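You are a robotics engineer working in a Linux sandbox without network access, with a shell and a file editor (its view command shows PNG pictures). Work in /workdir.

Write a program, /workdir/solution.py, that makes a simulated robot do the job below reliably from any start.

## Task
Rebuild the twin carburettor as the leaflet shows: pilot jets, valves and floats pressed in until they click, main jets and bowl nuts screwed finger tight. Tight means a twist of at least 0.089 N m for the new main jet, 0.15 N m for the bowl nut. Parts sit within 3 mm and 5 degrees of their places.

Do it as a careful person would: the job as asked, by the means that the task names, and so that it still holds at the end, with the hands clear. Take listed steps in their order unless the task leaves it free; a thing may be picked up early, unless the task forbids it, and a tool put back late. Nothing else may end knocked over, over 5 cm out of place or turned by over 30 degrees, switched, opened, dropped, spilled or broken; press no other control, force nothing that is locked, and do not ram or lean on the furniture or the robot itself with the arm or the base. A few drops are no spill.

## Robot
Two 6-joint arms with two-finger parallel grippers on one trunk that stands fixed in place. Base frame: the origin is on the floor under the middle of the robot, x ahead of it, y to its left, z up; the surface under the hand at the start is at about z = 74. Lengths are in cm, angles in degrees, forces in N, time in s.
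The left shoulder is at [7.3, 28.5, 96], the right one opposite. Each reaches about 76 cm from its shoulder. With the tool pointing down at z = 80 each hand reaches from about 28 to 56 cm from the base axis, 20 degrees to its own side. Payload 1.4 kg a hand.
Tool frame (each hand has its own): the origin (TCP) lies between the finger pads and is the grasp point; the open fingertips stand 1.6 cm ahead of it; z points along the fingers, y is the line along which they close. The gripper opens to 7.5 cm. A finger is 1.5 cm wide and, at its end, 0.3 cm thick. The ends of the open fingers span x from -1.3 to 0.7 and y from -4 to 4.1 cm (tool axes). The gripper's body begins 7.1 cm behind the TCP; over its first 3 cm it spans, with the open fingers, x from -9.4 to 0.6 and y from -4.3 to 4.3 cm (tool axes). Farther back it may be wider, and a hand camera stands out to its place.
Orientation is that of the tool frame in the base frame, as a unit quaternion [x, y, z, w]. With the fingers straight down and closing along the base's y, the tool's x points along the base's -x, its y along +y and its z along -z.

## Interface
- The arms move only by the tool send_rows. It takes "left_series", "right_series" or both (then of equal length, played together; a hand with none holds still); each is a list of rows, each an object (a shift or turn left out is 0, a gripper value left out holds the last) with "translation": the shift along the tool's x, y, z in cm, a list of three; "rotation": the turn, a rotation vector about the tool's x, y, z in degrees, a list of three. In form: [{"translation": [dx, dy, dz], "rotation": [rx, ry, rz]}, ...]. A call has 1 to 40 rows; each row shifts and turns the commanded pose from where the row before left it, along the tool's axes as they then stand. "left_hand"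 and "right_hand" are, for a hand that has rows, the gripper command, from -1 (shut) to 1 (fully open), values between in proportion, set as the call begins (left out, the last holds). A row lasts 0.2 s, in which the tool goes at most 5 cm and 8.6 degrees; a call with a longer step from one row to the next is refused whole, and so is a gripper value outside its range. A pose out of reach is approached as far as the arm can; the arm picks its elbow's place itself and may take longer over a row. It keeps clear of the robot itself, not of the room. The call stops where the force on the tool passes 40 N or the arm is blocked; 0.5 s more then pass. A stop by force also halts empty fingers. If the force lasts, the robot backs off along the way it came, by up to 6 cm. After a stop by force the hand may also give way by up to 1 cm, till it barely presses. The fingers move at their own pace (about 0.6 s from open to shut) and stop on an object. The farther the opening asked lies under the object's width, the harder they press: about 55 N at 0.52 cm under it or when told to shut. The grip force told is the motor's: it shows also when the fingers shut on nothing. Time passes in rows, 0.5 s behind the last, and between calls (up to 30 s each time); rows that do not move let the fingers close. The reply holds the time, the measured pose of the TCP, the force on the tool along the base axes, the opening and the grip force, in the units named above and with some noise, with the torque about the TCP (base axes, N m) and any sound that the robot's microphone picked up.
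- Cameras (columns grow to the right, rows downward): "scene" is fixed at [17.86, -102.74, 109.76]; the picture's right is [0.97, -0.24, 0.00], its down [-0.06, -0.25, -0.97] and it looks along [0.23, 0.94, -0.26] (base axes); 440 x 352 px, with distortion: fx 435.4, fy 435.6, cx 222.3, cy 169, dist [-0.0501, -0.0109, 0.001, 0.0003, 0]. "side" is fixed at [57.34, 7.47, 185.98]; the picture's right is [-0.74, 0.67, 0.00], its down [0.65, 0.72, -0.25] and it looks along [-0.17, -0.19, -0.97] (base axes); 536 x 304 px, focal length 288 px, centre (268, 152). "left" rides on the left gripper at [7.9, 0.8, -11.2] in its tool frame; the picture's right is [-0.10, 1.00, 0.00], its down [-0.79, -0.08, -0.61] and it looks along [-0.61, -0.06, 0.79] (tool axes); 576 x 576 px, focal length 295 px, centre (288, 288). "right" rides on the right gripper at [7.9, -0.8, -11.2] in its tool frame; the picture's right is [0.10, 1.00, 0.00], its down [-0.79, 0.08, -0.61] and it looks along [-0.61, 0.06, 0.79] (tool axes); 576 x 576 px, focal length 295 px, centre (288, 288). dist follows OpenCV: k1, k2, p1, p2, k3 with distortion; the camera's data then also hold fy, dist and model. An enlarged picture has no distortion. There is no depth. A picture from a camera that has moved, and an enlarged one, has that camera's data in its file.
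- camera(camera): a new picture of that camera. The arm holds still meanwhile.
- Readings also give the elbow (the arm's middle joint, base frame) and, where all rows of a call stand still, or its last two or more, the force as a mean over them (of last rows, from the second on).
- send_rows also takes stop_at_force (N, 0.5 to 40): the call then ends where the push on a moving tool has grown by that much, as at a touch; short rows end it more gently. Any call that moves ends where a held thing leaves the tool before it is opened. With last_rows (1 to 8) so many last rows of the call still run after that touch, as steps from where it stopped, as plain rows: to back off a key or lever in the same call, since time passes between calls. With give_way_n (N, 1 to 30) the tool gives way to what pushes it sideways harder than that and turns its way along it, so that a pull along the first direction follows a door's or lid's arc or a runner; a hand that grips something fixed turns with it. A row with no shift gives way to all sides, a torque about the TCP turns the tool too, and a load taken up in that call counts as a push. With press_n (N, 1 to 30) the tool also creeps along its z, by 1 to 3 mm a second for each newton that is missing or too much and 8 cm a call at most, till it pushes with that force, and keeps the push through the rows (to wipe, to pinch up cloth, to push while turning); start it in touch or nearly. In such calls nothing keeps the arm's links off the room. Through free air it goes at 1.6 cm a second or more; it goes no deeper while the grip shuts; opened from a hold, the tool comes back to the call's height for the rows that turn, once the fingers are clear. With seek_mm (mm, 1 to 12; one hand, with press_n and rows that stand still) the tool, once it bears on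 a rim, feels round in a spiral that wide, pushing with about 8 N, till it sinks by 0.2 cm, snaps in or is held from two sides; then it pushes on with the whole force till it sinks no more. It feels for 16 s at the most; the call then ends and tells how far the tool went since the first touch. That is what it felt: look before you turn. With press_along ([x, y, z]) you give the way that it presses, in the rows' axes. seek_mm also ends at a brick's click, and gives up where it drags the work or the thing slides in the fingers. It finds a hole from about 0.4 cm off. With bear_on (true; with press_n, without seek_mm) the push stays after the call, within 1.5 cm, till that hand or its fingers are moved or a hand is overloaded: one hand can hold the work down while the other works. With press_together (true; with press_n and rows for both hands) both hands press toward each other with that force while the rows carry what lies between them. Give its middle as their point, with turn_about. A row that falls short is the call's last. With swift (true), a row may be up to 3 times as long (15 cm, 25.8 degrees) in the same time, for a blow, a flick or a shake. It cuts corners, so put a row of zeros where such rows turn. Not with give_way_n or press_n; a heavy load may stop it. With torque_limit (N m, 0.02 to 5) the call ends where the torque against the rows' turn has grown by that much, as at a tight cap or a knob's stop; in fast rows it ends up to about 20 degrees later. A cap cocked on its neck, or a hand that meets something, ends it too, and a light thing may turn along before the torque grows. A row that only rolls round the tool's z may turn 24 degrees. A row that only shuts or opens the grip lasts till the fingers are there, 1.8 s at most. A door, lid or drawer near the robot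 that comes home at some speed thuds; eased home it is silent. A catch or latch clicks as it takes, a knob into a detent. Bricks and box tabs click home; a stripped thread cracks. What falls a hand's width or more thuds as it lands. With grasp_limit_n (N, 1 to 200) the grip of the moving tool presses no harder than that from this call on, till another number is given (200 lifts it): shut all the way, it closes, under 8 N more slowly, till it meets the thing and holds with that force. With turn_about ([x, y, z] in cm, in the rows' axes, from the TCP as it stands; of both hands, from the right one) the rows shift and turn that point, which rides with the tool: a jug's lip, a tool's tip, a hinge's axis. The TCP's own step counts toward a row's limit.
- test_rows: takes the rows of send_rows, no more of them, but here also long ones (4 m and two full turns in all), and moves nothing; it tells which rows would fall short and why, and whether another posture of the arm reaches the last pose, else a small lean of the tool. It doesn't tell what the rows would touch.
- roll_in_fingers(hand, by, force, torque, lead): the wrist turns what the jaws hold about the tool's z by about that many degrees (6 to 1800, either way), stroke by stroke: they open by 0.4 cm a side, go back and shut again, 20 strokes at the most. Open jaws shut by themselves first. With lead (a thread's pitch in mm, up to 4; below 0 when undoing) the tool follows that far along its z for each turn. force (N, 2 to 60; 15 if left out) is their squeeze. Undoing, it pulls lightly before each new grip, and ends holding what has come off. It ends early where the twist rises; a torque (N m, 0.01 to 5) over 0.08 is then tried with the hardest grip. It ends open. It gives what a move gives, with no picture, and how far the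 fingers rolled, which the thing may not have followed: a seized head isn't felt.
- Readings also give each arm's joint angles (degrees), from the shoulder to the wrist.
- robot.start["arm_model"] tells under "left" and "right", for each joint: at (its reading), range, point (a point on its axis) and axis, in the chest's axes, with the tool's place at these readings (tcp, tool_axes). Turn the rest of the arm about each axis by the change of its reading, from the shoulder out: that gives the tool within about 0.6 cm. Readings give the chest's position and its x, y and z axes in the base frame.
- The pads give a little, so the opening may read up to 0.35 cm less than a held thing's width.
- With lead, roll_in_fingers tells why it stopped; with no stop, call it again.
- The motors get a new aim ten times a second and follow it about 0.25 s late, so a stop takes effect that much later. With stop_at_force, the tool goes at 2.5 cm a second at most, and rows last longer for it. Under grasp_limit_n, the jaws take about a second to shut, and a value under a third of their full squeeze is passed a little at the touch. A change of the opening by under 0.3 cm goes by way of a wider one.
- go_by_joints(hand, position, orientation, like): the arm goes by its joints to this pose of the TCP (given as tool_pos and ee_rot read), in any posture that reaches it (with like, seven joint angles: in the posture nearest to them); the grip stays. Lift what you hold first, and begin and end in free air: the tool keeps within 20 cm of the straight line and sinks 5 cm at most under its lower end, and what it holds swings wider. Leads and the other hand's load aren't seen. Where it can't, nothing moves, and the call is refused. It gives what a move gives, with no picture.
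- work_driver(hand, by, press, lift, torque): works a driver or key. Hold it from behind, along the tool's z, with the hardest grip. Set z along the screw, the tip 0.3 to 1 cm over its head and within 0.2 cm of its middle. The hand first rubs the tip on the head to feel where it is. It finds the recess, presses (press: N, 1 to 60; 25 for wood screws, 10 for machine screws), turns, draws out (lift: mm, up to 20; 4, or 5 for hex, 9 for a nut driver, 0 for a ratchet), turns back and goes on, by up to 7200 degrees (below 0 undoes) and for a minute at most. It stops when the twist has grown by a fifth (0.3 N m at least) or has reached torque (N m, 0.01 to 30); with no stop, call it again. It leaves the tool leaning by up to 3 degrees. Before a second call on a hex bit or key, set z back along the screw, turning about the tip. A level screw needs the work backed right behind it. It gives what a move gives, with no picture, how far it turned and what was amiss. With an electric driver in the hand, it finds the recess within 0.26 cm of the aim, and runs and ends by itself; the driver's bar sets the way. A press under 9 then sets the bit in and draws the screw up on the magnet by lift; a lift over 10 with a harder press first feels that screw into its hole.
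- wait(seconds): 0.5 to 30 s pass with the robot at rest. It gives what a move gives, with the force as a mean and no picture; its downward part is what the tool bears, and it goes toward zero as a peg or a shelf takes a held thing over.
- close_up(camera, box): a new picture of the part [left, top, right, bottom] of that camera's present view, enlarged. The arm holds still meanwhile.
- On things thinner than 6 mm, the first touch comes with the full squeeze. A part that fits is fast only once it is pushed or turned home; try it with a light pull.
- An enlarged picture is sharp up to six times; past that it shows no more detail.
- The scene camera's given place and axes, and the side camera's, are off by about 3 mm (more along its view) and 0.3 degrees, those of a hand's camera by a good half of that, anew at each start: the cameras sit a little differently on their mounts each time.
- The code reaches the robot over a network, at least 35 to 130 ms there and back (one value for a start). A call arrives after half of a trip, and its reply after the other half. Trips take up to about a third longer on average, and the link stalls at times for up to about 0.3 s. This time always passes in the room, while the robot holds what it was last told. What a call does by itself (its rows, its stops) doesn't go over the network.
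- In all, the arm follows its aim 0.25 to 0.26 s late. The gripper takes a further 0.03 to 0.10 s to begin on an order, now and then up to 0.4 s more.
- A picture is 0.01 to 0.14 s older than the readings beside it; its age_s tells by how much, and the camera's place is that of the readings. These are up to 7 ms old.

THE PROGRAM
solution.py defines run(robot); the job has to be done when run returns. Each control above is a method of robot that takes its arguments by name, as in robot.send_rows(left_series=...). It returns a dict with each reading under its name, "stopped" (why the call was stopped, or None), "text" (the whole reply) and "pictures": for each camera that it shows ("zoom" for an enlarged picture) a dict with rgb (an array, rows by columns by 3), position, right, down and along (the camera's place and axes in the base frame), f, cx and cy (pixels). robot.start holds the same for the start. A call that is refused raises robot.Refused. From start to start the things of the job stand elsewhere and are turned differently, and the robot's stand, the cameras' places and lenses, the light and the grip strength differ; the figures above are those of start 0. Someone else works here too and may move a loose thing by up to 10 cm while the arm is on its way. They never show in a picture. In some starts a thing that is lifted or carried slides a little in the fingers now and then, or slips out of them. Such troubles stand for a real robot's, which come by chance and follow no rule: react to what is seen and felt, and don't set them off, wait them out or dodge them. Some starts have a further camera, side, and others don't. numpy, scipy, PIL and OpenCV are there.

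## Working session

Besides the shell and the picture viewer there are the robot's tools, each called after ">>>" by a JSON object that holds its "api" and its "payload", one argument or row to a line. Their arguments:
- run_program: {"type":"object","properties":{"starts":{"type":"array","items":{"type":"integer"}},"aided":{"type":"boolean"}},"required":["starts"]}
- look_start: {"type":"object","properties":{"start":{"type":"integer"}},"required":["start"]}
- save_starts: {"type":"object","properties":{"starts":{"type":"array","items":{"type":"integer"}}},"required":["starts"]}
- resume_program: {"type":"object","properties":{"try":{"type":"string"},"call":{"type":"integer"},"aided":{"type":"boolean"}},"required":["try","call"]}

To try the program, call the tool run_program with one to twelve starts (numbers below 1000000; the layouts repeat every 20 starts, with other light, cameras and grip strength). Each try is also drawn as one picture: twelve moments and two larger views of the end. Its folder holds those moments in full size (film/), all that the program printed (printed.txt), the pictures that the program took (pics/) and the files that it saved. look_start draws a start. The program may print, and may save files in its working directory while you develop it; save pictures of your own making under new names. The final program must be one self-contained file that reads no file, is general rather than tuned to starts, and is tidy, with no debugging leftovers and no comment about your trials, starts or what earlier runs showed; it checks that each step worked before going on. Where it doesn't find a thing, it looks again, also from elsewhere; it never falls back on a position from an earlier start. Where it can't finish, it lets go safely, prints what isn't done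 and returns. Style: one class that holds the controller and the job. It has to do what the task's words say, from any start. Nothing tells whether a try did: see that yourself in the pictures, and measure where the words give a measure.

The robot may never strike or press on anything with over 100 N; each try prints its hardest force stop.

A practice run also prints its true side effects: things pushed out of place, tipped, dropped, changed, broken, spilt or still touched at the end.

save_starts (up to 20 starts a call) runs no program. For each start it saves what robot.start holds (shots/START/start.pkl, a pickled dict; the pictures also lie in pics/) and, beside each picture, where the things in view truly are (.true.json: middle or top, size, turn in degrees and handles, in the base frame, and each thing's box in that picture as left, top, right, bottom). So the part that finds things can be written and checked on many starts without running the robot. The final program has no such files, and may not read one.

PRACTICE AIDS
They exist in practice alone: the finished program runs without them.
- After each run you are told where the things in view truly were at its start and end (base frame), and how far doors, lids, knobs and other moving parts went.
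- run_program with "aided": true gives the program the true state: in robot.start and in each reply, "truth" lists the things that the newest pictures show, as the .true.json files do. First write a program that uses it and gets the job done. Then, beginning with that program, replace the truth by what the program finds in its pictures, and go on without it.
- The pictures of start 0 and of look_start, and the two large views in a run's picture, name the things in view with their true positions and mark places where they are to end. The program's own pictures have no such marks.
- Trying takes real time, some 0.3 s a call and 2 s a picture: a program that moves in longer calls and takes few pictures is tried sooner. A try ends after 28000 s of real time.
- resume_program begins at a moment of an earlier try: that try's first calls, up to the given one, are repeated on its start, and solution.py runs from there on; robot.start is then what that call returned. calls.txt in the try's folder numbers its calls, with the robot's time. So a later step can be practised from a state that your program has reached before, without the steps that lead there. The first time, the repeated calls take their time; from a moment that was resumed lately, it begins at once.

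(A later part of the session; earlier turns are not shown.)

>>> {"api": "run_program", "payload": {
  "starts": [40,43,44,46,52,54,56,57],
  "aided": true
}}

```text
start 40: the program ran to its end; ended at 2701 s after 1622 calls; force stops 0; side effects: none; picture: runs/034_start40/film.png
truly, at the start (base frame, cm): twin carburettor middle [48.5, -12.5, 80.2], turned -84.0 degrees; emulsion tube middle [34.5, -1.5, 75.6], turned 40.0 degrees; bowl gasket middle [52.8, 9.0, 75.9], turned -90.0 degrees; carburettor bowl middle [52.8, 19.0, 76.5], turned -90.0 degrees; emulsion tube middle [42.3, -45.9, 76.4], turned -88.0 degrees; bowl gasket middle [51.5, -41.1, 75.9], turned -89.0 degrees; carburettor bowl middle [51.3, -31.1, 76.5], turned -89.0 degrees; new main jet middle [37.2, 16.2, 77.5], turned -90.0 degrees; new pilot jet middle [44.2, 25.9, 75.1], turned 86.0 degrees; float valve middle [33.0, 2.1, 74.9], turned -16.0 degrees; carburettor float middle [53.0, 32.1, 75.2], turned 165.0 degrees; bowl nut middle [31.1, 23.2, 75.9], turned -47.0 degrees; new main jet middle [35.7, -34.2, 77.5], turned -89.0 degrees; new pilot jet middle [32.8, -49.2, 75.1], turned 151.0 degrees; float valve middle [31.0, -31.7, 74.9], turned -65.0 degrees; carburettor float middle [33.9, -10.6, 75.2], turned -166.0 degrees
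truly, at the end (base frame, cm): twin carburettor middle [48.5, -12.5, 80.2], turned -85.0 degrees; emulsion tube middle [48.0, -7.1, 85.7], turned 18.0 degrees; bowl gasket middle [48.0, -7.0, 84.9], turned -85.0 degrees; carburettor bowl middle [48.0, -7.0, 86.7], turned -85.0 degrees; emulsion tube middle [49.0, -18.0, 85.7], turned -73.0 degrees; bowl gasket middle [48.9, -18.0, 84.9], turned -85.0 degrees; carburettor bowl middle [49.0, -18.0, 86.7], turned -85.0 degrees; new main jet middle [48.0, -7.1, 87.4], turned -34.0 degrees; new pilot jet middle [46.2, -7.2, 85.3], turned 120.0 degrees; float valve middle [49.7, -6.9, 84.9], turned 161.0 degrees; carburettor float middle [48.2, -7.0, 85.2], turned -85.0 degrees; bowl nut middle [48.0, -7.1, 87.7], turned -108.0 degrees; new main jet middle [49.0, -18.0, 87.4], turned -28.0 degrees; float valve middle [50.7, -17.9, 84.9], turned -34.0 degrees; carburettor float middle [49.2, -18.0, 85.2], turned -85.0 degrees; bowl nut middle [49.0, -18.0, 87.7], turned 74.0 degrees
Setback: the pilot jet does not go in
Setback: stopped in row 11 (right hand): the held thing left the tool; the commanded pose is now the measured one
Setback: the fingers missed the float valve
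Setback: dropped on purpose
Setback: dropped on purpose
The carburettor is rebuilt.

start 43: the program ran to its end; ended at 1161 s after 660 calls; force stops 1, the hardest at 40 N; side effects: cb bank is still touched; picture: runs/034_start43/film.png
truly, at the start (base frame, cm): twin carburettor middle [54.0, -10.7, 80.2], turned -97.0 degrees; emulsion tube middle [37.5, 4.2, 76.4], turned 42.0 degrees; bowl gasket middle [52.8, 9.0, 75.9], turned -90.0 degrees; carburettor bowl middle [56.8, 25.3, 76.3], turned -166.0 degrees; emulsion tube middle [40.9, -8.8, 75.6], turned -144.0 degrees; bowl gasket middle [52.8, -41.0, 75.9], turned -90.0 degrees; carburettor bowl middle [53.2, -28.9, 76.5], turned 104.0 degrees; new main jet middle [37.2, 16.2, 77.5], turned -90.0 degrees; new pilot jet middle [45.7, 16.8, 75.9], turned -95.0 degrees; float valve middle [49.0, 14.6, 75.7], turned 140.0 degrees; carburettor float middle [44.6, 31.5, 75.2], turned -170.0 degrees; bowl nut middle [44.0, 21.1, 76.7], turned -121.0 degrees; new main jet middle [37.2, -33.8, 77.5], turned -90.0 degrees; new pilot jet middle [39.8, -43.9, 75.9], turned 35.0 degrees; float valve middle [44.3, -36.6, 75.7], turned -57.0 degrees; carburettor float middle [36.1, -18.2, 75.2], turned 157.0 degrees
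truly, at the end (base frame, cm): twin carburettor middle [53.8, -10.6, 80.2], turned -96.0 degrees; emulsion tube middle [54.3, -5.1, 85.7], turned 24.0 degrees; bowl gasket middle [52.8, 9.0, 75.9], turned -90.0 degrees; carburettor bowl middle [56.8, 25.3, 76.3], turned -166.0 degrees; emulsion tube middle [53.2, -16.0, 85.7], turned -121.0 degrees; bowl gasket middle [52.8, -41.0, 75.9], turned -90.0 degrees; carburettor bowl middle [53.2, -28.9, 76.5], turned 104.0 degrees; new main jet middle [37.2, 16.2, 77.5], turned -90.0 degrees; new pilot jet middle [52.6, -4.9, 85.4], turned -116.0 degrees; float valve middle [56.0, -5.3, 85.0], turned 38.0 degrees; carburettor float middle [44.6, 31.5, 75.2], turned -170.0 degrees; bowl nut middle [44.0, 21.1, 76.7], turned -121.0 degrees; new main jet middle [37.2, -33.8, 77.5], turned -90.0 degrees; new pilot jet middle [51.4, -15.8, 85.4], turned 32.0 degrees; float valve middle [44.3, -36.6, 75.7], turned -57.0 degrees; carburettor float middle [36.1, -18.2, 75.2], turned 157.0 degrees
Setback: the pilot jet does not go in
Setback: the fingers jam beside the float valve
Setback: stopped in row 10 (right hand): the force on the tool passed its limit at 40 N (the readings are from after the stop); the commanded pose is now the measured one
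Setback: the carburettor is not where it was
Setback: something holds the hand up
Setback: the carburettor is not where it was
Setback: the carburettor is not where it was
Setback: the carburettor is not where it was

start 44: the program ran to its end; ended at 1098 s after 523 calls; force stops 0; side effects: none; picture: runs/034_start44/film.png
truly, at the start (base frame, cm): twin carburettor middle [30.8, -6.3, 80.2], turned -23.0 degrees; emulsion tube middle [30.3, 6.2, 75.6], turned 155.0 degrees; bowl gasket middle [37.1, 13.7, 75.9], turned -89.0 degrees; carburettor bowl middle [36.9, 23.7, 76.5], turned -89.0 degrees; emulsion tube middle [18.2, -40.1, 75.6], turned -47.0 degrees; bowl gasket middle [37.8, -36.0, 75.9], turned -90.0 degrees; carburettor bowl middle [41.0, -24.3, 76.5], turned -21.0 degrees; new main jet middle [21.4, 20.7, 77.5], turned -89.0 degrees; new pilot jet middle [18.9, 12.6, 75.1], turned 95.0 degrees; float valve middle [35.0, 30.2, 74.9], turned 38.0 degrees; carburettor float middle [26.3, 21.2, 76.0], turned -176.0 degrees; bowl nut middle [26.6, 9.4, 76.7], turned 83.0 degrees; new main jet middle [22.2, -28.8, 77.5], turned -90.0 degrees; new pilot jet middle [25.0, -37.8, 75.9], turned -47.0 degrees; float valve middle [21.2, -45.8, 74.9], turned 48.0 degrees; carburettor float middle [35.3, -44.0, 75.5], turned 171.0 degrees
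truly, at the end (base frame, cm): twin carburettor middle [30.8, -6.3, 80.2], turned -23.0 degrees; emulsion tube middle [25.7, -4.1, 85.7], turned 161.0 degrees; bowl gasket middle [37.1, 13.7, 75.9], turned -89.0 degrees; carburettor bowl middle [36.9, 23.7, 76.5], turned -89.0 degrees; emulsion tube middle [35.9, -8.5, 85.7], turned -61.0 degrees; bowl gasket middle [37.8, -36.0, 75.9], turned -90.0 degrees; carburettor bowl middle [41.0, -24.3, 76.5], turned -21.0 degrees; new main jet middle [21.4, 20.7, 77.5], turned -89.0 degrees; new pilot jet middle [18.9, 12.6, 75.1], turned 95.0 degrees; float valve middle [35.0, 30.2, 74.9], turned 38.0 degrees; carburettor float middle [26.3, 21.2, 76.0], turned -176.0 degrees; bowl nut middle [26.6, 9.4, 76.7], turned 83.0 degrees; new main jet middle [22.2, -28.8, 77.5], turned -90.0 degrees; new pilot jet middle [25.0, -5.8, 85.3], turned 14.0 degrees; float valve middle [21.2, -45.8, 74.9], turned 48.0 degrees; carburettor float middle [35.3, -44.0, 75.5], turned 171.0 degrees
Setback: the emulsion tube is not where it was
Setback: something holds the hand up
Setback: something holds the hand up
Setback: the pilot jet cannot be brought to its seat
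Setback: the pilot jet cannot be brought to its seat
Setback: the pilot jet cannot be brought to its seat
Setback: the pilot jet cannot be brought to its seat
Setback: the pilot jet cannot be brought to its seat

start 46: the program ran to its end; ended at 3019 s after 1856 calls; force stops 0; side effects: none; picture: runs/034_start46/film.png
truly, at the start (base frame, cm): twin carburettor middle [55.6, -11.5, 80.2], turned -92.0 degrees; emulsion tube middle [39.5, 2.1, 74.5], turned 155.0 degrees; bowl gasket middle [52.8, 9.0, 75.9], turned -90.0 degrees; carburettor bowl middle [52.6, 30.8, 75.7], turned -131.0 degrees; emulsion tube middle [41.8, -20.9, 75.6], turned -61.0 degrees; bowl gasket middle [52.8, -41.0, 75.9], turned -90.0 degrees; carburettor bowl middle [40.2, -49.4, 76.2], turned -169.0 degrees; new main jet middle [37.2, 16.2, 77.5], turned -90.0 degrees; new pilot jet middle [32.8, -0.2, 75.1], turned 56.0 degrees; float valve middle [48.2, 15.5, 75.7], turned 95.0 degrees; carburettor float middle [35.4, 30.3, 75.2], turned -171.0 degrees; bowl nut middle [41.4, -0.3, 75.9], turned -127.0 degrees; new main jet middle [37.2, -33.8, 77.5], turned -90.0 degrees; new pilot jet middle [31.8, -35.6, 75.1], turned 71.0 degrees; float valve middle [46.7, -49.5, 74.9], turned 135.0 degrees; carburettor float middle [39.6, -12.7, 75.2], turned -164.0 degrees
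truly, at the end (base frame, cm): twin carburettor middle [55.5, -11.5, 80.2], turned -92.0 degrees; emulsion tube middle [55.8, -6.0, 85.7], turned 120.0 degrees; bowl gasket middle [55.7, -6.0, 84.9], turned -93.0 degrees; carburettor bowl middle [55.7, -6.0, 86.7], turned 88.0 degrees; bowl gasket middle [55.3, -16.9, 84.9], turned 88.0 degrees; carburettor bowl middle [55.3, -17.0, 86.7], turned -92.0 degrees; new main jet middle [55.7, -6.0, 87.4], turned -101.0 degrees; float valve middle [57.4, -6.0, 84.9], turned 2.0 degrees; carburettor float middle [56.0, -6.0, 85.2], turned -93.0 degrees; bowl nut middle [55.7, -6.0, 87.7], turned -121.0 degrees; new main jet middle [55.3, -17.0, 87.4], turned -42.0 degrees; carburettor float middle [55.6, -17.0, 85.2], turned -92.0 degrees; bowl nut middle [36.9, -27.4, 79.3], turned -42.0 degrees; fallen leaf middle [35.5, 44.2, 74.2], turned -125.0 degrees; carburettor leaflet middle [74.5, -2.5, 87.3], turned -89.0 degrees; carburettor parts board middle [47.0, -36.0, 75.7], turned -90.0 degrees
Setback: the float lies awkwardly in the fingers
Setback: stopped in row 5 (right hand): the held thing left the tool; the commanded pose is now the measured one
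Setback: dropped on purpose
Setback: stopped in row 10 (left hand): the held thing left the tool; the commanded pose is now the measured one
Setback: dropped on purpose
Setback: the bowl nut is not seen in its place
Setback: the bowl nut is not seen in its place
Setback: the bowl nut is not seen in its place

start 52: the program ran to its end; ended at 2982 s after 1288 calls; force stops 0; side effects: none; picture: runs/034_start52/film.png
truly, at the start (base frame, cm): twin carburettor middle [41.3, -14.3, 80.2], turned -93.0 degrees; emulsion tube middle [23.0, -11.9, 75.6], turned -53.0 degrees; bowl gasket middle [42.8, 4.0, 75.9], turned -90.0 degrees; carburettor bowl middle [42.6, 23.5, 76.2], turned -178.0 degrees; emulsion tube middle [21.0, -39.2, 75.6], turned 174.0 degrees; bowl gasket middle [42.8, -46.0, 75.9], turned -90.0 degrees; carburettor bowl middle [27.6, -22.9, 75.7], turned 170.0 degrees; new main jet middle [27.2, 11.2, 77.5], turned -90.0 degrees; new pilot jet middle [30.3, 3.0, 75.2], turned -70.0 degrees; float valve middle [28.0, -3.3, 74.9], turned -81.0 degrees; carburettor float middle [27.8, 21.2, 75.5], turned 2.0 degrees; bowl nut middle [35.8, 28.7, 75.9], turned -113.0 degrees; new main jet middle [27.2, -38.8, 77.5], turned -90.0 degrees; new pilot jet middle [39.0, -28.9, 75.1], turned 7.0 degrees; float valve middle [36.7, -40.6, 75.7], turned -173.0 degrees; carburettor float middle [42.2, -35.2, 76.0], turned 121.0 degrees
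truly, at the end (base frame, cm): twin carburettor middle [41.3, -14.3, 80.2], turned -93.0 degrees; emulsion tube middle [41.7, -8.8, 85.7], turned -51.0 degrees; bowl gasket middle [42.8, 4.0, 75.9], turned -90.0 degrees; carburettor bowl middle [42.6, 23.5, 76.2], turned -178.0 degrees; emulsion tube middle [41.1, -19.8, 85.7], turned 177.0 degrees; bowl gasket middle [44.0, -47.5, 75.9], turned -88.0 degrees; carburettor bowl middle [27.6, -22.9, 75.7], turned 170.0 degrees; new main jet middle [27.2, 11.2, 77.5], turned -90.0 degrees; new pilot jet middle [39.8, -8.7, 85.3], turned 77.0 degrees; float valve middle [28.0, -3.3, 74.9], turned -81.0 degrees; carburettor float middle [27.8, 21.2, 75.5], turned 2.0 degrees; bowl nut middle [35.8, 28.7, 75.9], turned -113.0 degrees; new main jet middle [28.2, -40.7, 77.5], turned -88.0 degrees; new pilot jet middle [31.6, -25.5, 74.4], turned 87.0 degrees; float valve middle [37.7, -42.3, 75.7], turned -172.0 degrees; carburettor float middle [43.0, -36.7, 76.0], turned 122.0 degrees
Setback: stopped in row 27 (right hand): the held thing left the tool; the commanded pose is now the measured one
Setback: the pilot jet is not seen in its place
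Setback: the pilot jet is not seen in its place
Setback: a board was in the way of the pilot jet
Setback: a board was in the way of the pilot jet
Setback: the pilot jet is not seen in its place
Setback: the pilot jet is not seen in its place
Setback: the pilot jet is not seen in its place

start 54: the program ran to its end; ended at 3349 s after 1853 calls; force stops 0; side effects: none; picture: runs/034_start54/film.png
truly, at the start (base frame, cm): twin carburettor middle [49.9, 4.1, 80.2], turned 104.0 degrees; emulsion tube middle [26.4, 38.9, 75.6], turned -147.0 degrees; bowl gasket middle [50.6, 26.0, 75.9], turned -97.0 degrees; carburettor bowl middle [45.4, 44.6, 76.3], turned 30.0 degrees; emulsion tube middle [30.8, 2.1, 75.6], turned -52.0 degrees; bowl gasket middle [49.5, -26.8, 75.9], turned -90.0 degrees; carburettor bowl middle [50.5, -16.8, 76.5], turned -113.0 degrees; new main jet middle [35.9, 35.0, 77.5], turned -97.0 degrees; new pilot jet middle [40.7, 30.1, 75.9], turned -6.0 degrees; float valve middle [29.4, 43.5, 74.9], turned 144.0 degrees; carburettor float middle [32.9, 15.1, 75.2], turned -89.0 degrees; bowl nut middle [42.6, 33.8, 76.7], turned -122.0 degrees; new main jet middle [33.9, -19.6, 77.5], turned -90.0 degrees; new pilot jet middle [27.7, 2.5, 75.1], turned -49.0 degrees; float valve middle [28.7, -26.4, 74.9], turned 20.0 degrees; carburettor float middle [39.7, -16.8, 76.0], turned -90.0 degrees
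truly, at the end (base frame, cm): twin carburettor middle [49.9, 4.1, 80.2], turned 104.0 degrees; emulsion tube middle [48.6, 9.4, 85.7], turned 161.0 degrees; bowl gasket middle [48.6, 9.4, 84.9], turned -76.0 degrees; carburettor bowl middle [48.6, 9.4, 86.7], turned -76.0 degrees; emulsion tube middle [51.2, -1.2, 85.7], turned -88.0 degrees; bowl gasket middle [51.2, -1.3, 84.9], turned -77.0 degrees; carburettor bowl middle [51.2, -1.2, 86.7], turned -76.0 degrees; new main jet middle [48.6, 9.4, 87.4], turned -78.0 degrees; new pilot jet middle [50.3, 9.9, 85.3], turned -16.0 degrees; float valve middle [46.9, 9.0, 84.9], turned 37.0 degrees; carburettor float middle [48.3, 9.4, 85.2], turned 104.0 degrees; bowl nut middle [48.6, 9.4, 87.7], turned 140.0 degrees; new pilot jet middle [53.0, -0.8, 85.3], turned -38.0 degrees; carburettor float middle [51.0, -1.3, 85.2], turned 104.0 degrees; bowl nut middle [51.2, -1.2, 87.7], turned -40.0 degrees; carburettor parts board middle [45.4, 31.7, 75.7], turned -97.0 degrees
Setback: the float valve is not where it was
Setback: dropped on purpose
Setback: dropped on purpose
Setback: the bowl nut is not seen in its place
Setback: the bowl nut is not seen in its place
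Setback: the bowl nut is not seen in its place
The carburettor is rebuilt.

start 56: the program ran to its end; ended at 2353 s after 1343 calls; force stops 0; side effects: none; picture: runs/034_start56/film.png
truly, at the start (base frame, cm): twin carburettor middle [39.2, -5.3, 80.2], turned -85.0 degrees; emulsion tube middle [28.3, -6.4, 75.6], turned 169.0 degrees; bowl gasket middle [43.1, 15.6, 75.9], turned -89.0 degrees; carburettor bowl middle [46.1, 30.3, 76.5], turned 132.0 degrees; emulsion tube middle [29.1, 3.5, 75.6], turned 171.0 degrees; bowl gasket middle [41.5, -33.7, 75.9], turned -88.0 degrees; carburettor bowl middle [41.2, -23.7, 76.5], turned -88.0 degrees; new main jet middle [27.3, 22.5, 77.5], turned -89.0 degrees; new pilot jet middle [29.4, -14.0, 75.1], turned -45.0 degrees; float valve middle [32.8, 20.4, 75.7], turned 77.0 degrees; carburettor float middle [26.1, 38.0, 75.2], turned -11.0 degrees; bowl nut middle [24.2, 0.4, 75.9], turned 15.0 degrees; new main jet middle [25.7, -26.9, 77.5], turned -88.0 degrees; new pilot jet middle [44.5, -39.1, 75.1], turned -113.0 degrees; float valve middle [37.4, -39.6, 74.5], turned 60.0 degrees; carburettor float middle [31.5, -24.0, 76.0], turned -88.0 degrees
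truly, at the end (base frame, cm): twin carburettor middle [39.2, -5.3, 80.2], turned -85.0 degrees; emulsion tube middle [39.7, -10.7, 85.7], turned 178.0 degrees; bowl gasket middle [38.8, 0.2, 84.9], turned 95.0 degrees; carburettor bowl middle [38.6, 0.2, 86.7], turned 95.0 degrees; emulsion tube middle [38.7, 0.2, 85.7], turned 150.0 degrees; bowl gasket middle [39.6, -10.7, 84.9], turned -85.0 degrees; carburettor bowl middle [39.7, -10.7, 86.7], turned -85.0 degrees; new main jet middle [38.7, 0.2, 87.4], turned -31.0 degrees; new pilot jet middle [36.9, 0.1, 85.3], turned -65.0 degrees; float valve middle [40.4, 0.4, 84.9], turned 85.0 degrees; carburettor float middle [39.0, 0.2, 85.2], turned -85.0 degrees; bowl nut middle [38.7, 0.2, 87.7], turned 145.0 degrees; new main jet middle [39.7, -10.7, 87.4], turned -22.0 degrees; new pilot jet middle [37.9, -10.9, 85.3], turned -112.0 degrees; float valve middle [41.4, -10.6, 84.8], turned -170.0 degrees; carburettor float middle [39.9, -10.7, 85.2], turned -85.0 degrees
Setback: dropped on purpose
Setback: dropped on purpose
Setback: the bowl nut is not seen in the hand
Setback: the bowl nut is not seen in the hand
Setback: the fingers missed the bowl nut
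Setback: the bowl nut is not where it was
The carburettor is rebuilt.

start 57: the program ran to its end; ended at 1560 s after 931 calls; force stops 0; side effects: cb gasket0 is still touched; picture: runs/034_start57/film.png
truly, at the start (base frame, cm): twin carburettor middle [53.8, 3.6, 80.2], turned -109.0 degrees; emulsion tube middle [49.1, 43.8, 75.6], turned 9.0 degrees; bowl gasket middle [52.8, 24.0, 75.9], turned -90.0 degrees; carburettor bowl middle [40.2, 49.1, 75.7], turned -174.0 degrees; emulsion tube middle [55.7, -13.0, 76.4], turned 168.0 degrees; bowl gasket middle [52.8, -26.0, 75.9], turned -90.0 degrees; carburettor bowl middle [40.1, -40.2, 75.7], turned -145.0 degrees; new main jet middle [37.2, 31.2, 77.5], turned -90.0 degrees; new pilot jet middle [33.9, 33.1, 75.1], turned -146.0 degrees; float valve middle [33.1, 28.5, 74.9], turned -79.0 degrees; carburettor float middle [35.7, 14.4, 75.2], turned -172.0 degrees; bowl nut middle [37.0, 7.4, 75.9], turned -157.0 degrees; new main jet middle [37.2, -18.8, 77.5], turned -90.0 degrees; new pilot jet middle [33.2, 7.6, 75.1], turned -116.0 degrees; float valve middle [32.6, -25.8, 74.5], turned 92.0 degrees; carburettor float middle [34.9, -1.2, 75.2], turned -173.0 degrees
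truly, at the end (base frame, cm): twin carburettor middle [53.4, 4.0, 80.2], turned -106.0 degrees; emulsion tube middle [54.9, 9.3, 85.7], turned 23.0 degrees; bowl gasket middle [52.8, 21.0, 88.7], turned 89.0 degrees; carburettor bowl middle [40.2, 49.1, 75.7], turned -174.0 degrees; bowl gasket middle [52.8, -26.0, 75.9], turned -90.0 degrees; carburettor bowl middle [40.1, -40.2, 75.7], turned -145.0 degrees; new main jet middle [55.0, 9.3, 87.4], turned -120.0 degrees; new pilot jet middle [53.2, 9.8, 85.3], turned 123.0 degrees; float valve middle [56.6, 8.8, 84.9], turned -101.0 degrees; carburettor float middle [55.2, 9.2, 85.2], turned -107.0 degrees; bowl nut middle [37.0, 7.4, 75.9], turned -157.0 degrees; new main jet middle [51.9, -1.2, 87.4], turned 19.0 degrees; new pilot jet middle [50.1, -0.7, 85.3], turned -130.0 degrees; carburettor float middle [52.1, -1.3, 85.2], turned -106.0 degrees; bowl nut middle [33.1, -30.8, 75.9], turned -91.0 degrees; carburettor parts board middle [47.0, 29.0, 75.7], turned -90.0 degrees
Setback: the float valve is not where it was
Setback: dropped on purpose
Setback: the gasket lies awkwardly in the fingers
Setback: there is no place for the gasket
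Setback: the gasket is not seen in the hand
Setback: there is no place for the gasket
Setback: the gasket is not seen in the hand
Setback: there is no place for the gasket
```

```bash
cd /workdir; dev/sum 034 120 14
```

```text
== 40
360 t611 SETBACK the pilot jet does not go in
 # 439 send_rows stopped in row 11 (right hand): the held thing left the tool ['heard: thud']
439 t751 SETBACK stopped in row 11 (right hand): the held thing left the tool
510 t938 SETBACK the fingers missed the float valve
 # 955 send_rows None ['the left forearm leant on something, up to 4 N']
 # 1047 send_rows None ['heard: thud']
1048 t1795 SETBACK dropped on purpose
 # 1245 send_rows None ['heard: thud']
1246 t2088 SETBACK dropped on purpose
1622 t2701 END 16 cpu 408.47 mem 463
== 43
325 t531 SETBACK the pilot jet does not go in
 # 365 send_rows None ['heard: pop']
 # 418 send_rows None ['heard: pop']
494 t834 SETBACK the fingers jam beside the float valve
499 t845 SETBACK stopped in row 10 (right hand): the force on the tool passed its limit at 40 N (the readings are from a
509 t864 SETBACK the carburettor is not where it was
575 t999 SETBACK something holds the hand up
585 t1012 SETBACK the carburettor is not where it was
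592 t1024 SETBACK the carburettor is not where it was
660 t1161 SETBACK the carburettor is not where it was
CRASH Traceback (most recent call last):
660 t1161 END 4 cpu 285.7 mem 362
== 44
95 t199 SETBACK the emulsion tube is not where it was
228 t447 SETBACK something holds the hand up
233 t469 SETBACK something holds the hand up
293 t602 SETBACK the pilot jet cannot be brought to its seat
352 t738 SETBACK the pilot jet cannot be brought to its seat
416 t885 SETBACK the pilot jet cannot be brought to its seat
471 t985 SETBACK the pilot jet cannot be brought to its seat
523 t1098 SETBACK the pilot jet cannot be brought to its seat
CRASH Traceback (most recent call last):
523 t1098 END 3 cpu 287.91 mem 293
== 46
797 t1260 SETBACK the float lies awkwardly in the fingers
887 t1372 SETBACK stopped in row 5 (right hand): the held thing left the tool
967 t1515 SETBACK dropped on purpose
 # 1077 send_rows stopped in row 10 (left hand): the held thing left the tool ['heard: thud']
1077 t1697 SETBACK stopped in row 10 (left hand): the held thing left the tool
 # 1476 send_rows None ['heard: thud']
1477 t2236 SETBACK dropped on purpose
1592 t2472 SETBACK the bowl nut is not seen in its place
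1728 t2753 SETBACK the bowl nut is not seen in its place
1856 t3018 SETBACK the bowl nut is not seen in its place
CRASH Traceback (most recent call last):
1856 t3018 END 15 cpu 423.55 mem 472
== 52
 # 193 send_rows stopped in row 27 (right hand): the held thing left the tool ['heard: thud']
193 t366 SETBACK stopped in row 27 (right hand): the held thing left the tool
318 t656 SETBACK the pilot jet is not seen in its place
463 t1027 SETBACK the pilot jet is not seen in its place
612 t1377 SETBACK a board was in the way of the pilot jet
678 t1531 SETBACK a board was in the way of the pilot jet
878 t2027 SETBACK the pilot jet is not seen in its place
1080 t2481 SETBACK the pilot jet is not seen in its place
1288 t2982 SETBACK the pilot jet is not seen in its place
CRASH Traceback (most recent call last):
1288 t2982 END 3 cpu 457.46 mem 305
== 54
222 t360 SETBACK the float valve is not where it was
 # 821 send_rows None ['heard: thud']
822 t1269 SETBACK dropped on purpose
 # 1165 send_rows None ['heard: thud']
1166 t1771 SETBACK dropped on purpose
1299 t2140 SETBACK the bowl nut is not seen in its place
1442 t2500 SETBACK the bowl nut is not seen in its place
1602 t2901 SETBACK the bowl nut is not seen in its place
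1853 t3349 END 16 cpu 381.62 mem 453
== 56
 # 231 send_rows None ['heard: pop']
628 t1079 SETBACK dropped on purpose
837 t1391 SETBACK dropped on purpose
916 t1562 SETBACK the bowl nut is not seen in the hand
920 t1566 SETBACK the bowl nut is not seen in the hand
1023 t1762 SETBACK the fingers missed the bowl nut
1027 t1768 SETBACK the bowl nut is not where it was
1343 t2353 END 16 cpu 387.35 mem 465
== 57
271 t510 SETBACK the float valve is not where it was
848 t1410 SETBACK dropped on purpose
920 t1547 SETBACK the gasket lies awkwardly in the fingers
923 t1551 SETBACK there is no place for the gasket
927 t1556 SETBACK the gasket is not seen in the hand
927 t1556 SETBACK there is no place for the gasket
931 t1560 SETBACK the gasket is not seen in the hand
931 t1560 SETBACK there is no place for the gasket
CRASH Traceback (most recent call last):
931 t1560 END 10 cpu 462.38 mem 422
```

```bash
cd /workdir && grep -n "=====" runs/034_start40/log.txt | head -8; dev/lg 034 40 140 215 150 | head -70
```

```text
1:0 t0 ===== emulsion tube 0 0
36:122 t262 ===== emulsion tube 1 0
62:157 t300 ===== pilot jet 0 0
216:372 t632 ===== pilot jet 0 1
242:399 t670 ===== pilot jet 1 0
268:427 t706 ===== float valve 0 0
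279:441 t755 ===== float valve 0 1
290:512 t942 ===== float valve 0 2
140 t282 settled 2 [-.07 -.03 -.11]
142 t284 settled 2 [ .05 -.03 -.18]
143 t284 carb [-. .03 .01] [-. -. .1] share .72 len 119.7
148 t289 settled 5 [ .01 -.01 -.13]
148 t289 hover [-. .01] h 2.68 tilt .1 F [-.9, -.5, -.8] Tz .01 op .93
149 t290 lower 0 [-.01 .02] h 2.38 tilt .1 F [.1, .8, -.6] Tz -.02 op .93
150 t291 lower 0 [-.07 -.01] h 1.77 tilt .1 F [1.0, .3, .2] Tz -.03 op .93
151 t294 press 0 [-.04 -.06] h .01 tilt .1 F [1.02, .28, 2.55] Tz -.01 op .93
152 t296 press 3 [-.06 -.02] h -.04 tilt .2 F [-.44, -.46, 3.76] Tz .02 op .93
155 t300 rose [ .03 -. 3.11] 1.43
156 t300 carb [ .01 -.08 -.02] [ . -. -.1] share .77 len 163.6
157 t300 locate [-. .04 .01] [ .3 -.2 -. ] share .80 len 17.0
157 t300 SEATED? [ .03 .03 .01 .3 -.19 -. ]
157 t300 DONE emulsion tube 1 cpu 55 [([48.0, -7.0, 85.7], 0), ([49.0, -17.9, 85.7], 0)]
157 t300 ===== pilot jet 0 0
157 t300 PLAN [44.7 26.1 75.1] up 1.00 [l 30/1.10>30/.08 c8 @[46.7 -6.9 84.1]]
160 t314 locate [.1 .03 .05] [ .1 .3 -. ] share .73 len 13.5
161 t315 settled 1 [ . -.02 .05]
162 t316 settled 1 [-.07 .02 -.06]
163 t316 locate [-.01 -.04 .02] [-. . -.] share .67 len 13.8
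164 t317 settled 1 [.06 .02 .08]
166 t319 shut .71 45.6 [.02 . 1.59]
167 t320 bring 4.48 -.1 [-40. 50. -30. 43. -14. 26.]
169 t324 held [-.09 .26 .2 ] [-.6 -.5 . ] share .60 len 9.2
169 t324 bring 4.58 -.16 [-41. 50. -29. 41. -8. 16.]
171 t325 carb [ .15 -.06 .08] [-. . -.1] share .62 len 208.8
174 t328 settled 3 [-.08 -.02 -.3 ]
177 t331 settled 3 [ .12 -. .1 ]
178 t331 carb [-.05 -.05 .07] [-. -. -.1] share .61 len 119.2
179 t332 settled 1 [-.03 .03 .01]
179 t332 hover [.04 .01] h 1.44 tilt .1 F [.3, -.9, .0] Tz -.03 op .68
180 t334 lower 0 [.03 .13] h 1.17 tilt .3 F [-2.5, 2.2, 1.6] Tz .03 op .68
181 t335 lower 0 [.11 .05] h 1.13 tilt .7 F [-.6, .8, 1.8] Tz -.01 op .68
182 t338 lower 1.7 [.14 .01] h 1.06 tilt .5 F [-1.9, 1.8, 3.0] Tz .01 op .68
183 t340 lower 3.4 [.19 .02] h 1.03 tilt .6 F [.3, .2, 6.8] Tz .01 op .68
185 t342 held [ .01 -.01 -.01] [ .1 -.2 -. ] share .54 len 9.2
187 t344 settled 2 [.11 .06 .13]
188 t344 carb [ .07 .09 -.1 ] [-.1 .1 .1] share .62 len 123.6
193 t349 settled 5 [ .02 -.03 .11]
193 t349 hover [-.04 -. ] h 1.34 tilt .2 F [1.8, -1.0, .3] Tz .04 op .68
194 t350 lower 0 [.01 .02] h 1.28 tilt .4 F [.4, .9, .8] Tz .02 op .68
195 t353 lower 1.7 [-.28 -.06] h .23 tilt .7 F [1.3, -.9, 3.1] Tz -.01 op .68
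196 t356 press 4 [-.32 -.03] h .09 tilt .6 F [-1.55, 1.65, 7.27] Tz .02 op .68
197 t358 press 7 [-.37 -.02] h .01 tilt .7 F [-.42, .96, 9.77] Tz .01 op .68
198 t361 press 10 [-.4 -.05] h -.04 tilt .8 F [-1.31, 1.64, 11.85] Tz .01 op .68
199 t364 press 13 [-.45 -.05] h -.13 tilt 1.0 F [-.55, 1.1, 15.41] Tz -.02 op .68
200 t366 press 16 [-.55 -.04] h -.22 tilt .9 F [-.89, .52, 18.79] Tz .03 op .68
203 t372 held [ .02 -.03 -.02] [.1 .4 . ] share .59 len 9.2
203 t372 settled 0 [-.06 -.11 -.05]
204 t372 carb [.03 .01 .03] [ .1 -. .1] share .62 len 118.0
208 t376 settled 4 [ .05 -.07 .17]
208 t376 hover [-.08 -. ] h 1.28 tilt .2 F [-2.0, 2.0, -.7] Tz -.01 op .68
209 t377 lower 0 [ .05 -.09] h 1.07 tilt .2 F [-.3, .1, 1.0] Tz .01 op .68
210 t378 lower 0 [ .03 -.05] h 1.02 tilt .3 F [-.6, .5, 2.2] Tz -.01 op .68
211 t381 lower 1.7 [-.15 -.05] h .17 tilt .7 F [2.0, -.7, 4.2] Tz .0 op .68
212 t383 press 4 [-.18 .02] h .04 tilt .5 F [-1.01, .68, 9.2] Tz .03 op .68
213 t386 press 7 [-.23 .03] h -.04 tilt .6 F [-1.83, 1.0, 9.37] Tz .02 op .68
214 t388 press 10 [-.28 .05] h -.12 tilt .9 F [-.98, 1.07, 13.02] Tz .01 op .68
215 t391 press 13 [-.33 .05] h -.20 tilt .8 F [-1.37, 1.37, 15.15] Tz .05 op .68
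```

```bash
cd /workdir && dev/lg 034 40 361 520 170 | grep -v settled | head -70
```

```text
363 t615 held [ .01 -. -. ] [ . . -.] share .60 len 9.2
366 t624 lower 0 [-.06 .03] h .11 tilt .1 F [.0, -.3, 1.2] Tz .0 op .68
367 t625 lower 0 [.05 .03] h .09 tilt .2 F [.5, .7, 1.3] Tz -.02 op .68
368 t627 lower 1.7 [.1 .05] h .03 tilt .4 F [-1.9, 1.3, 9.0] Tz -.01 op .68
371 t632 rose [ .19 -.08 2.93] 1.58
372 t632 locate [ .13 -.07 -.09] [-.9 1.2 -. ] share .74 len 13.2
372 t632 ===== pilot jet 0 1
372 t632 PLAN [38.5 9.3 78.6] up 1.00 [r 10/1.48>10/.11 c5 @[46.8 -7. 84.1]]
375 t646 locate [-.06 -.04 -.05] [-.3 -.4 -. ] share .84 len 11.8
379 t648 locate [-.09 .06 -.01] [-.1 -. -. ] share .83 len 12.0
382 t652 shut .71 30.6 [.09 . 1.76]
383 t653 bring 1.75 .16 [ 31. 48. -30. 65. 8. -50.]
385 t655 held [. .07 .12] [-1.2 -.2 . ] share .81 len 7.1
385 t655 bring 2.01 .05 [ 30. 50. -32. 66. 8. -45.]
387 t657 carb [-.11 .03 .01] [ . -.1 . ] share .77 len 147.6
389 t658 carb [.01 .05 .04] [.1 . .1] share .72 len 107.5
391 t660 hover [-.04 -.04] h 1.48 tilt .2 F [-.3, .9, -.3] Tz -.03 op .71
392 t662 lower 0 [ .03 -.07] h 1.00 tilt .3 F [1.0, 1.1, .2] Tz -.01 op .71
393 t663 lower 0 [ . -.01] h .34 tilt .2 F [1.2, .1, -.1] Tz .02 op .71
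 # 394 send_rows None ['heard: snap']
394 t666 press 4 [.02 .01] h -.05 tilt .3 F [-.56, -.38, 4.95] Tz .01 op .71
397 t670 rose [ .12 -.01 3.47] 1.08
398 t670 carb [-.01 -.03 -.03] [-. -. -.1] share .77 len 146.8
399 t670 locate [ .01 .04 -.04] [ . .3 -. ] share .90 len 8.6
399 t670 SEATED? [ .04 . -.04 .01 .26 -. ]
399 t670 DONE pilot jet 0 cpu 70 [([46.2, -7.2, 85.3], 0), ([32.8, -49.2, 75.1], 0)]
399 t670 ===== pilot jet 1 0
399 t670 PLAN [ 33.5 -48.9 75.1] up 1.00 [r 10/1.37>10/.18 c4 @[ 47.8 -17.9 84.1]]
401 t679 locate [ . -.02 -.08] [ .2 -.1 . ] share .86 len 11.7
405 t682 locate [ .06 .03 -.01] [ .1 . -. ] share .85 len 12.1
410 t687 shut .71 42.2 [ .01 -. 1.87]
411 t688 bring 2.24 .21 [ 14. 39. -15. 65. -10. 88.]
413 t692 held [-.01 .08 .05] [-.1 -2.1 -. ] share .81 len 7.3
413 t692 bring 2.21 .21 [ 13. 39. -14. 65. -8. 87.]
414 t692 carb [ .17 -.08 -. ] [ . -.1 -.1] share .74 len 149.6
418 t696 carb [-.05 .07 -.01] [.1 .1 .1] share .73 len 104.6
419 t696 hover [ .02 -.03] h 1.43 tilt .0 F [.0, -.6, 1.0] Tz .03 op .71
420 t698 lower 0 [-.1 -.05] h .93 tilt .4 F [.6, .7, .5] Tz .0 op .71
421 t699 lower 0 [-.08 -.06] h .49 tilt .3 F [-.6, .3, 1.0] Tz -.01 op .71
 # 422 send_rows None ['heard: snap']
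422 t702 press 4 [-.02 -.04] h .01 tilt .1 F [-.34, .17, 5.1] Tz -.01 op .71
425 t706 rose [ .07 -.01 3.37] 1.08
426 t706 carb [ .02 -.02 .02] [-.1 -.1 -.1] share .72 len 144.8
427 t706 locate [ . -.02 -.01] [ . .1 -. ] share .89 len 8.6
427 t706 SEATED? [ .02 -. -.01 .03 .06 -. ]
427 t706 DONE pilot jet 1 cpu 72 [([46.2, -7.2, 85.3], 0), ([47.2, -18.1, 85.3], 0)]
427 t706 ===== float valve 0 0
427 t706 PLAN [33.6 2.3 74.8] up 1.00 [r 15/1.06>15/.07 c8 @[50.3 -6.6 84. ]]
429 t740 locate [.12 .01 .01] [ . -.3 . ] share .72 len 16.6
433 t743 locate [-.09 .12 .06] [ .1 -. -. ] share .73 len 16.8
437 t747 shut .84 36.5 [ .13 -. 1.48]
438 t748 bring 5.97 .06 [ 28. 52. -36. 59. 2. -8.]
 # 439 send_rows stopped in row 11 (right hand): the held thing left the tool; the commanded pose is now the measured one ['heard: thud']
439 t751 SETBACK stopped in row 11 (right hand): the held thing left the tool; the commanded pose is now the measured one
441 t755 ===== float valve 0 1
496 t851 FOUND ['float valve'] [[36.6, .6, 74.6], [61.5, 35.4, 74.6], [30.9, -9.6, 74.6], [64.8, 35.7, 74.6], [54.0, -.6, 75.4], [66.6, 24.6, 74.6], [30.9, .0, 74.6], [54
500 t890 INSPECT [36.6 .6 74.6] 2 float valve .63 [36.7 .2 74.3] [-.2 -1. .1]; float valve .62 [36.6 .2 74.4] [-.2 -1. .1]; float valve .61 [36.6 . 74.3] [-.1 -1. .1];
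500 t890 PLAN [36.7 .2 74.3] up .07 [r 36/-.02>-50/.70 c15 @[ 36.8 -40.6 77.4]] [r 15/1.26>15/.07 c8 @[50.2 -6.6 84. ]]
503 t932 locate [-.15 .06 .18] [-3.1 3.8 .1] share .71 len 10.1
506 t934 locate [ .04 -.03 .01] [-.1 .3 . ] share .75 len 9.0
509 t937 shut .09 .1 [ .08 -. 1.57]
510 t938 SETBACK the fingers missed the float valve
512 t942 ===== float valve 0 2
```

```bash
cd /workdir && dev/lg 034 52 130 330 190 | grep -v "settled\|lower" | cut -c1-190 | head -60; rm -f pics/m.jpg; dev/ov 034 40:163,169,433,506
```

```text
132 t273 shut .69 49.1 [ .07 -. 1.76]
133 t274 bring 4.03 .13 [-22. 38. 14. 24. -6. 22.]
135 t281 held [-. . .19] [.2 1. . ] share .83 len 7.2
135 t281 bring 3.06 .13 [-22. 38. 15. 23. -6. 22.]
142 t292 rose [-.05 .01 2.6 ] 1.69
143 t292 locate [ .07 -. -.1 ] [-.1 .3 -. ] share .78 len 9.1
143 t292 PLAN [43.8 14.4 75.2] up -.01 [l 51/.11>-40/-.04 c23 @[40.4 -8.1 84.1]]
145 t302 locate [ .16 -.1 .18] [ .1 -.1 . ] share .77 len 5.4
146 t302 board [.01 .16 .25] [ .1 -.1 -.1] share .63 len 77.7
150 t305 locate [ . -.04 -.03] [-. .4 -. ] share .85 len 4.6
156 t310 shut .69 49.3 [.3 . 1.8]
157 t312 bring 13.64 .07 [ -31. 50. -16. 49. -40. -100.]
159 t320 held [.02 .03 .2 ] [-.1 1. . ] share .92 len 5.2
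159 t320 bring 12.38 -.04 [-31. 55. -25. 57. -39. -94.]
161 t322 carb [-.21 -.26 .04] [-. .3 -.3] share .67 len 106.2
164 t324 carb [-.01 -. -.06] [-. -. .1] share .66 len 81.0
168 t328 hover [ .06 -.04] h 1.50 tilt .2 F [-.2, -.3, -.5] Tz .01 op .69
 # 171 send_rows None ['heard: snap']
172 t336 press 4 [.06 .06] h -.23 tilt .2 F [-1.3, 1.52, 5.44] Tz -.01 op .69
175 t340 rose [ .07 -.04 2.73] 1.09
176 t340 carb [-.06 -.04 .08] [ . .1 -.1] share .69 len 102.8
177 t340 locate [-. -.01 -.02] [-.1 .2 . ] share .85 len 7.0
177 t340 SEATED? [-.01 -. -.02 -.12 .2 . ]
177 t340 DONE pilot jet 0 cpu 87 [([39.8, -8.7, 85.3], 0), ([39.0, -28.9, 75.1], 0)]
177 t340 ===== pilot jet 1 0
177 t340 PLAN [ 39.8 -28.5 75. ] up 1.00 [r 10/.87>10/.12 c4 @[ 39.6 -19.4 84.1]]
180 t349 locate [-.01 -. .05] [-.1 .2 -. ] share .76 len 11.9
186 t354 locate [-.01 .1 .05] [-. -. .] share .67 len 12.1
191 t358 shut .72 27.8 [-.05 . 1.82]
192 t360 bring 2.61 .17 [ 19. 21. 13. 49. 8. -52.]
 # 193 send_rows stopped in row 27 (right hand): the held thing left the tool; the commanded pose is now the measured one ['heard: thud']
193 t366 SETBACK stopped in row 27 (right hand): the held thing left the tool; the commanded pose is now the measured one
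195 t370 ===== pilot jet 1 1
250 t465 FOUND ['pilot jet'] [[32.7, -25.2, 74.6], [54.3, 31.2, 74.6], [51.6, 30.6, 74.6], [47.4, -25.2, 75.4], [57.0, 18.6, 74.6], [48.9, -5.7, 74.6], [20.7, -10.8, 74.6], [20.7, 15.9, 74.6
254 t502 INSPECT [ 32.7 -25.2 74.6] 2 pilot jet .56 [ 32.4 -24.9 73.9] [-1. .1 -. ]; pilot jet .55 [ 32.4 -24.9 73.9] [-1. .1 -. ]; pilot jet .55 [ 32.5 -24.8 73.8] [-1. .1 -. ];
259 t514 INSPECT [54.3 31.2 74.6] 2 pilot jet .27 [53.3 31.4 74.5] [-.9 .3 -.1]; pilot jet .25 [53.1 31.1 74.7] [-.9 .3 -.2]; pilot jet .19 [53.8 31.1 74.7] [ 1. -.3 . ];
263 t522 INSPECT [51.6 30.6 74.6] 2
268 t533 INSPECT [ 47.4 -25.2 75.4] 2
273 t543 INSPECT [57. 18.6 74.6] 2 pilot jet .21 [56.4 18.4 74.5] [ 1. -.1 -. ]; pilot jet .20 [56. 18.5 74.4] [-1. .1 .1]; pilot jet .20 [56. 18.5 74.5] [-1. -. .];
278 t561 INSPECT [48.9 -5.7 74.6] 2 pilot jet .22 [48.4 -6.9 74.2] [ 1. -.1 -. ]; pilot jet .15 [48.7 -5.5 74.1] [-1. -. -.];
283 t578 INSPECT [ 20.7 -10.8 74.6] 2
287 t586 INSPECT [20.7 15.9 74.6] 2
291 t593 INSPECT [20.7 20.4 74.6] 2
295 t599 INSPECT [59.4 18.9 74.6] 2
301 t622 INSPECT [21. 5.7 74.6] 2
306 t636 INSPECT [ 20.7 -17.7 74.6] 2
308 t643 carb [-.04 .09 -.06] [-.2 -.2 -. ] share .59 len 142.8
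309 t643 locate [-.57 .31 .04] [ .1 -. -. ] share .24 len 11.2
311 t646 carb [-.05 -.08 .03] [. .1 .1] share .62 len 172.4
312 t646 locate [-.29 -.47 .06] [ .1 . -. ] share .29 len 11.2
314 t651 carb [.09 .11 .01] [-. -.1 -. ] share .58 len 148.4
315 t651 locate [-.35 .56 .09] [. .1 . ] share .21 len 11.0
317 t656 carb [-.03 -.12 -.02] [-. .1 .1] share .65 len 169.2
318 t656 locate [ .12 -.45 -.03] [. . .] share .29 len 11.2
318 t656 SETBACK the pilot jet is not seen in its place
318 t656 ===== pilot jet 1 2
```

View /workdir/pics/m.jpg

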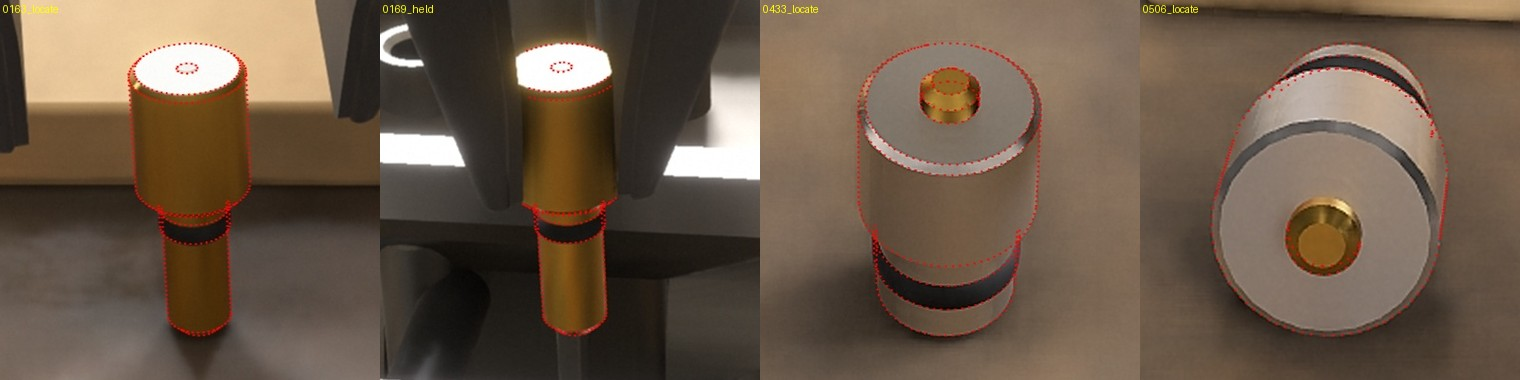

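```bash
cd /workdir && grep -E "=====|shut|PLAN|DONE" runs/034_start43/log.txt | sed 's/  */ /g' | cut -c1-140 | sed -n 8,26p; dev/lg 034 43 355 372 130 | grep -v settled;  dev/lg 034 43 440 512 130 | grep -v settled
```

```text
121 t206 DONE emulsion tube 1 cpu 45 [([54.7, -5.3, 85.7], 1), ([53.3, -16.2, 85.7], 0)]
121 t206 ===== pilot jet 0 0
121 t206 PLAN [46. 16.5 75.6] up 1.00 [r 30/1.17>30/0.09 c9 @[52.9 -5.4 84.1]]
134 t224 shut 0.68 46.1 [-0.13 -0. 1.36]
337 t550 ===== pilot jet 0 1
337 t550 PLAN [38. 9.9 78.4] up 1.00 [r 20/1.43>20/0.13 c6 @[53. -5.4 84. ]]
352 t568 shut 0.68 44.7 [ 0.08 -0. 1.96]
369 t588 DONE pilot jet 0 cpu 61 [([52.9, -5.0, 85.4], 0), ([39.8, -43.9, 75.9], 0)]
369 t588 ===== pilot jet 1 0
369 t588 PLAN [ 39.5 -44.1 75.9] up 1.00 [r 10/0.46>10/0.11 c5 @[ 51.5 -16.2 84.1]]
383 t602 shut 0.68 45.5 [-0.13 -0. 1.6 ]
422 t652 DONE pilot jet 1 cpu 63 [([52.9, -5.0, 85.4], 0), ([51.5, -15.9, 85.4], 0)]
422 t652 ===== float valve 0 0
422 t652 PLAN [49.2 14.3 75.5] up 1.00 [l 10/0.84>10/1.32 c2 @[42.8 11.8 74.8]] [r 30/1.22>30/-0.00 c21 @[56.4 -5.8 83.9]]
434 t699 shut 0.86 33.9 [-0.07 -0. 1.53]
447 t715 PLAN [43.1 11.6 75.5] up 1.00 [r 30/1.09>30/-0.00 c21 @[56.4 -5.8 83.9]]
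461 t766 shut 0.86 36.9 [ 0.08 -0. 1.56]
503 t851 ===== float valve 0 1
511 t868 ===== float valve 0 2
355 t572 held [-.05 .01 .03] [.7 .4 . ] share .69 len 9.0
355 t572 bring 3.38 -.08 [ 28. 55. -41. 57. -6. 15.]
357 t573 carb [-.06 .11 -.01] [-. -.1 .1] share .65 len 125.2
361 t576 carb [ .01 -.01 .06] [ . -. .1] share .70 len 100.5
361 t576 hover [-.02 .02] h 1.56 tilt .1 F [.3, .6, .0] Tz -.04 op .68
362 t578 lower 0 [-.1 .06] h 1.08 tilt .1 F [1.1, 1.3, .0] Tz -.01 op .68
363 t580 lower 0 [ .02 -.05] h .57 tilt .2 F [-.1, .2, -.1] Tz .0 op .68
 # 364 send_rows None ['heard: snap']
364 t583 press 4 [-.13 -.05] h -.16 tilt .5 F [-.25, .28, 4.54] Tz .0 op .68
 # 365 send_rows None ['heard: pop']
367 t588 rose [.24 .1 3.02] 1.19
368 t588 carb [-. -.02 -.04] [-.1 . -. ] share .66 len 128.8
369 t588 locate [-. -.01 .15] [-. .2 -. ] share .80 len 8.8
369 t588 SEATED? [-.01 -.01 .15 -. .15 -. ]
369 t588 DONE pilot jet 0 cpu 61 [([52.9, -5.0, 85.4], 0), ([39.8, -43.9, 75.9], 0)]
369 t588 ===== pilot jet 1 0
369 t588 PLAN [ 39.5 -44.1 75.9] up 1.00 [r 10/.46>10/.11 c5 @[ 51.5 -16.2 84.1]]
371 t593 locate [ .12 -.04 -.06] [ .2 -. . ] share .69 len 9.6
372 t593 board [ .05 -.01 .08] [ .1 -. .1] share .70 len 102.0
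440 t706 lower 0 [-.01 -.14] h .09 tilt .2 F [-.9, -.3, .7] Tz .03 op .86
441 t708 lower 0 [-.02 -.03] h -.16 tilt .1 F [-1.0, -.1, 2.1] Tz .01 op .86
442 t709 lower 0 [-.02 .02] h -.15 tilt .1 F [-.6, .4, 5.1] Tz -.02 op .86
443 t711 lower 1.7 [ .04 -.03] h -.20 tilt .1 F [.0, .7, 9.0] Tz .04 op .86
446 t715 rose [-.15 .18 2.55] 1.76
447 t715 locate [ . -.07 -.03] [-.5 .3 . ] share .72 len 16.5
447 t715 PLAN [43.1 11.6 75.5] up 1.00 [r 30/1.09>30/-.00 c21 @[56.4 -5.8 83.9]]
450 t756 locate [-.02 .17 -.05] [-. .5 -. ] share .71 len 18.3
455 t760 locate [-.04 .02 -.02] [-. -.1 -. ] share .66 len 18.7
461 t766 shut .86 36.9 [ .08 -. 1.56]
462 t768 bring 10.91 .03 [ 29. 55. -39. 49. -17. 33.]
464 t772 held [-.02 .03 .01] [1.3 .1 . ] share .59 len 15.4
464 t772 bring 10.16 .03 [ 29. 56. -41. 51. -18. 32.]
465 t772 carb [ .02 .02 -.03] [-.1 -. . ] share .69 len 121.2
468 t776 carb [ .01 .03 -.04] [ .1 -. . ] share .76 len 85.8
473 t780 hover [-.05 .05] h .88 tilt .2 F [2.4, .8, .7] Tz .02 op .86
474 t784 press 4 [-.07 .04] h .38 tilt .2 F [-.65, -.26, 6.04] Tz -.01 op .86
475 t787 press 7 [-.09 .04] h .18 tilt .5 F [.5, .23, 8.61] Tz .02 op .86
 # 476 send_rows None ['heard: snap']
476 t789 press 10 [-.16 -. ] h -.18 tilt .4 F [.17, .09, 8.43] Tz .03 op .86
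479 t796 rose [-.28 .15 .19] .9
481 t800 rose [-.27 .19 .19] .9
483 t804 rose [-.27 .15 .15] .9
485 t808 rose [-.28 .17 .14] .9
487 t812 rose [-.28 .21 .13] .92
489 t818 rose [-.25 .17 .14] .92
491 t826 rose [-.29 .25 .06] .92
493 t831 rose [-.31 .29 .04] .92
494 t834 SETBACK the fingers jam beside the float valve
497 t841 rose [. .03 .18] .9
 # 499 send_rows stopped in row 10 (right hand): the force on the tool passed its limit at 40 N (the readings are from after the s
499 t845 SETBACK stopped in row 10 (right hand): the force on the tool passed its limit at 40 N (the readings are from after the s
502 t849 rose [.13 .11 1.97] 1.21
503 t851 ===== float valve 0 1
505 t861 carb [-.27 .08 .02] [.2 .1 .7] share .56 len 111.2
508 t864 carb [ .37 -1.79 -.44] [-.1 .6 .2] share .12 len 55.0
509 t864 carb [-.55 -.27 -.03] [. .1 2. ] share .17 len 77.8
509 t864 SETBACK the carburettor is not where it was
511 t868 ===== float valve 0 2
```

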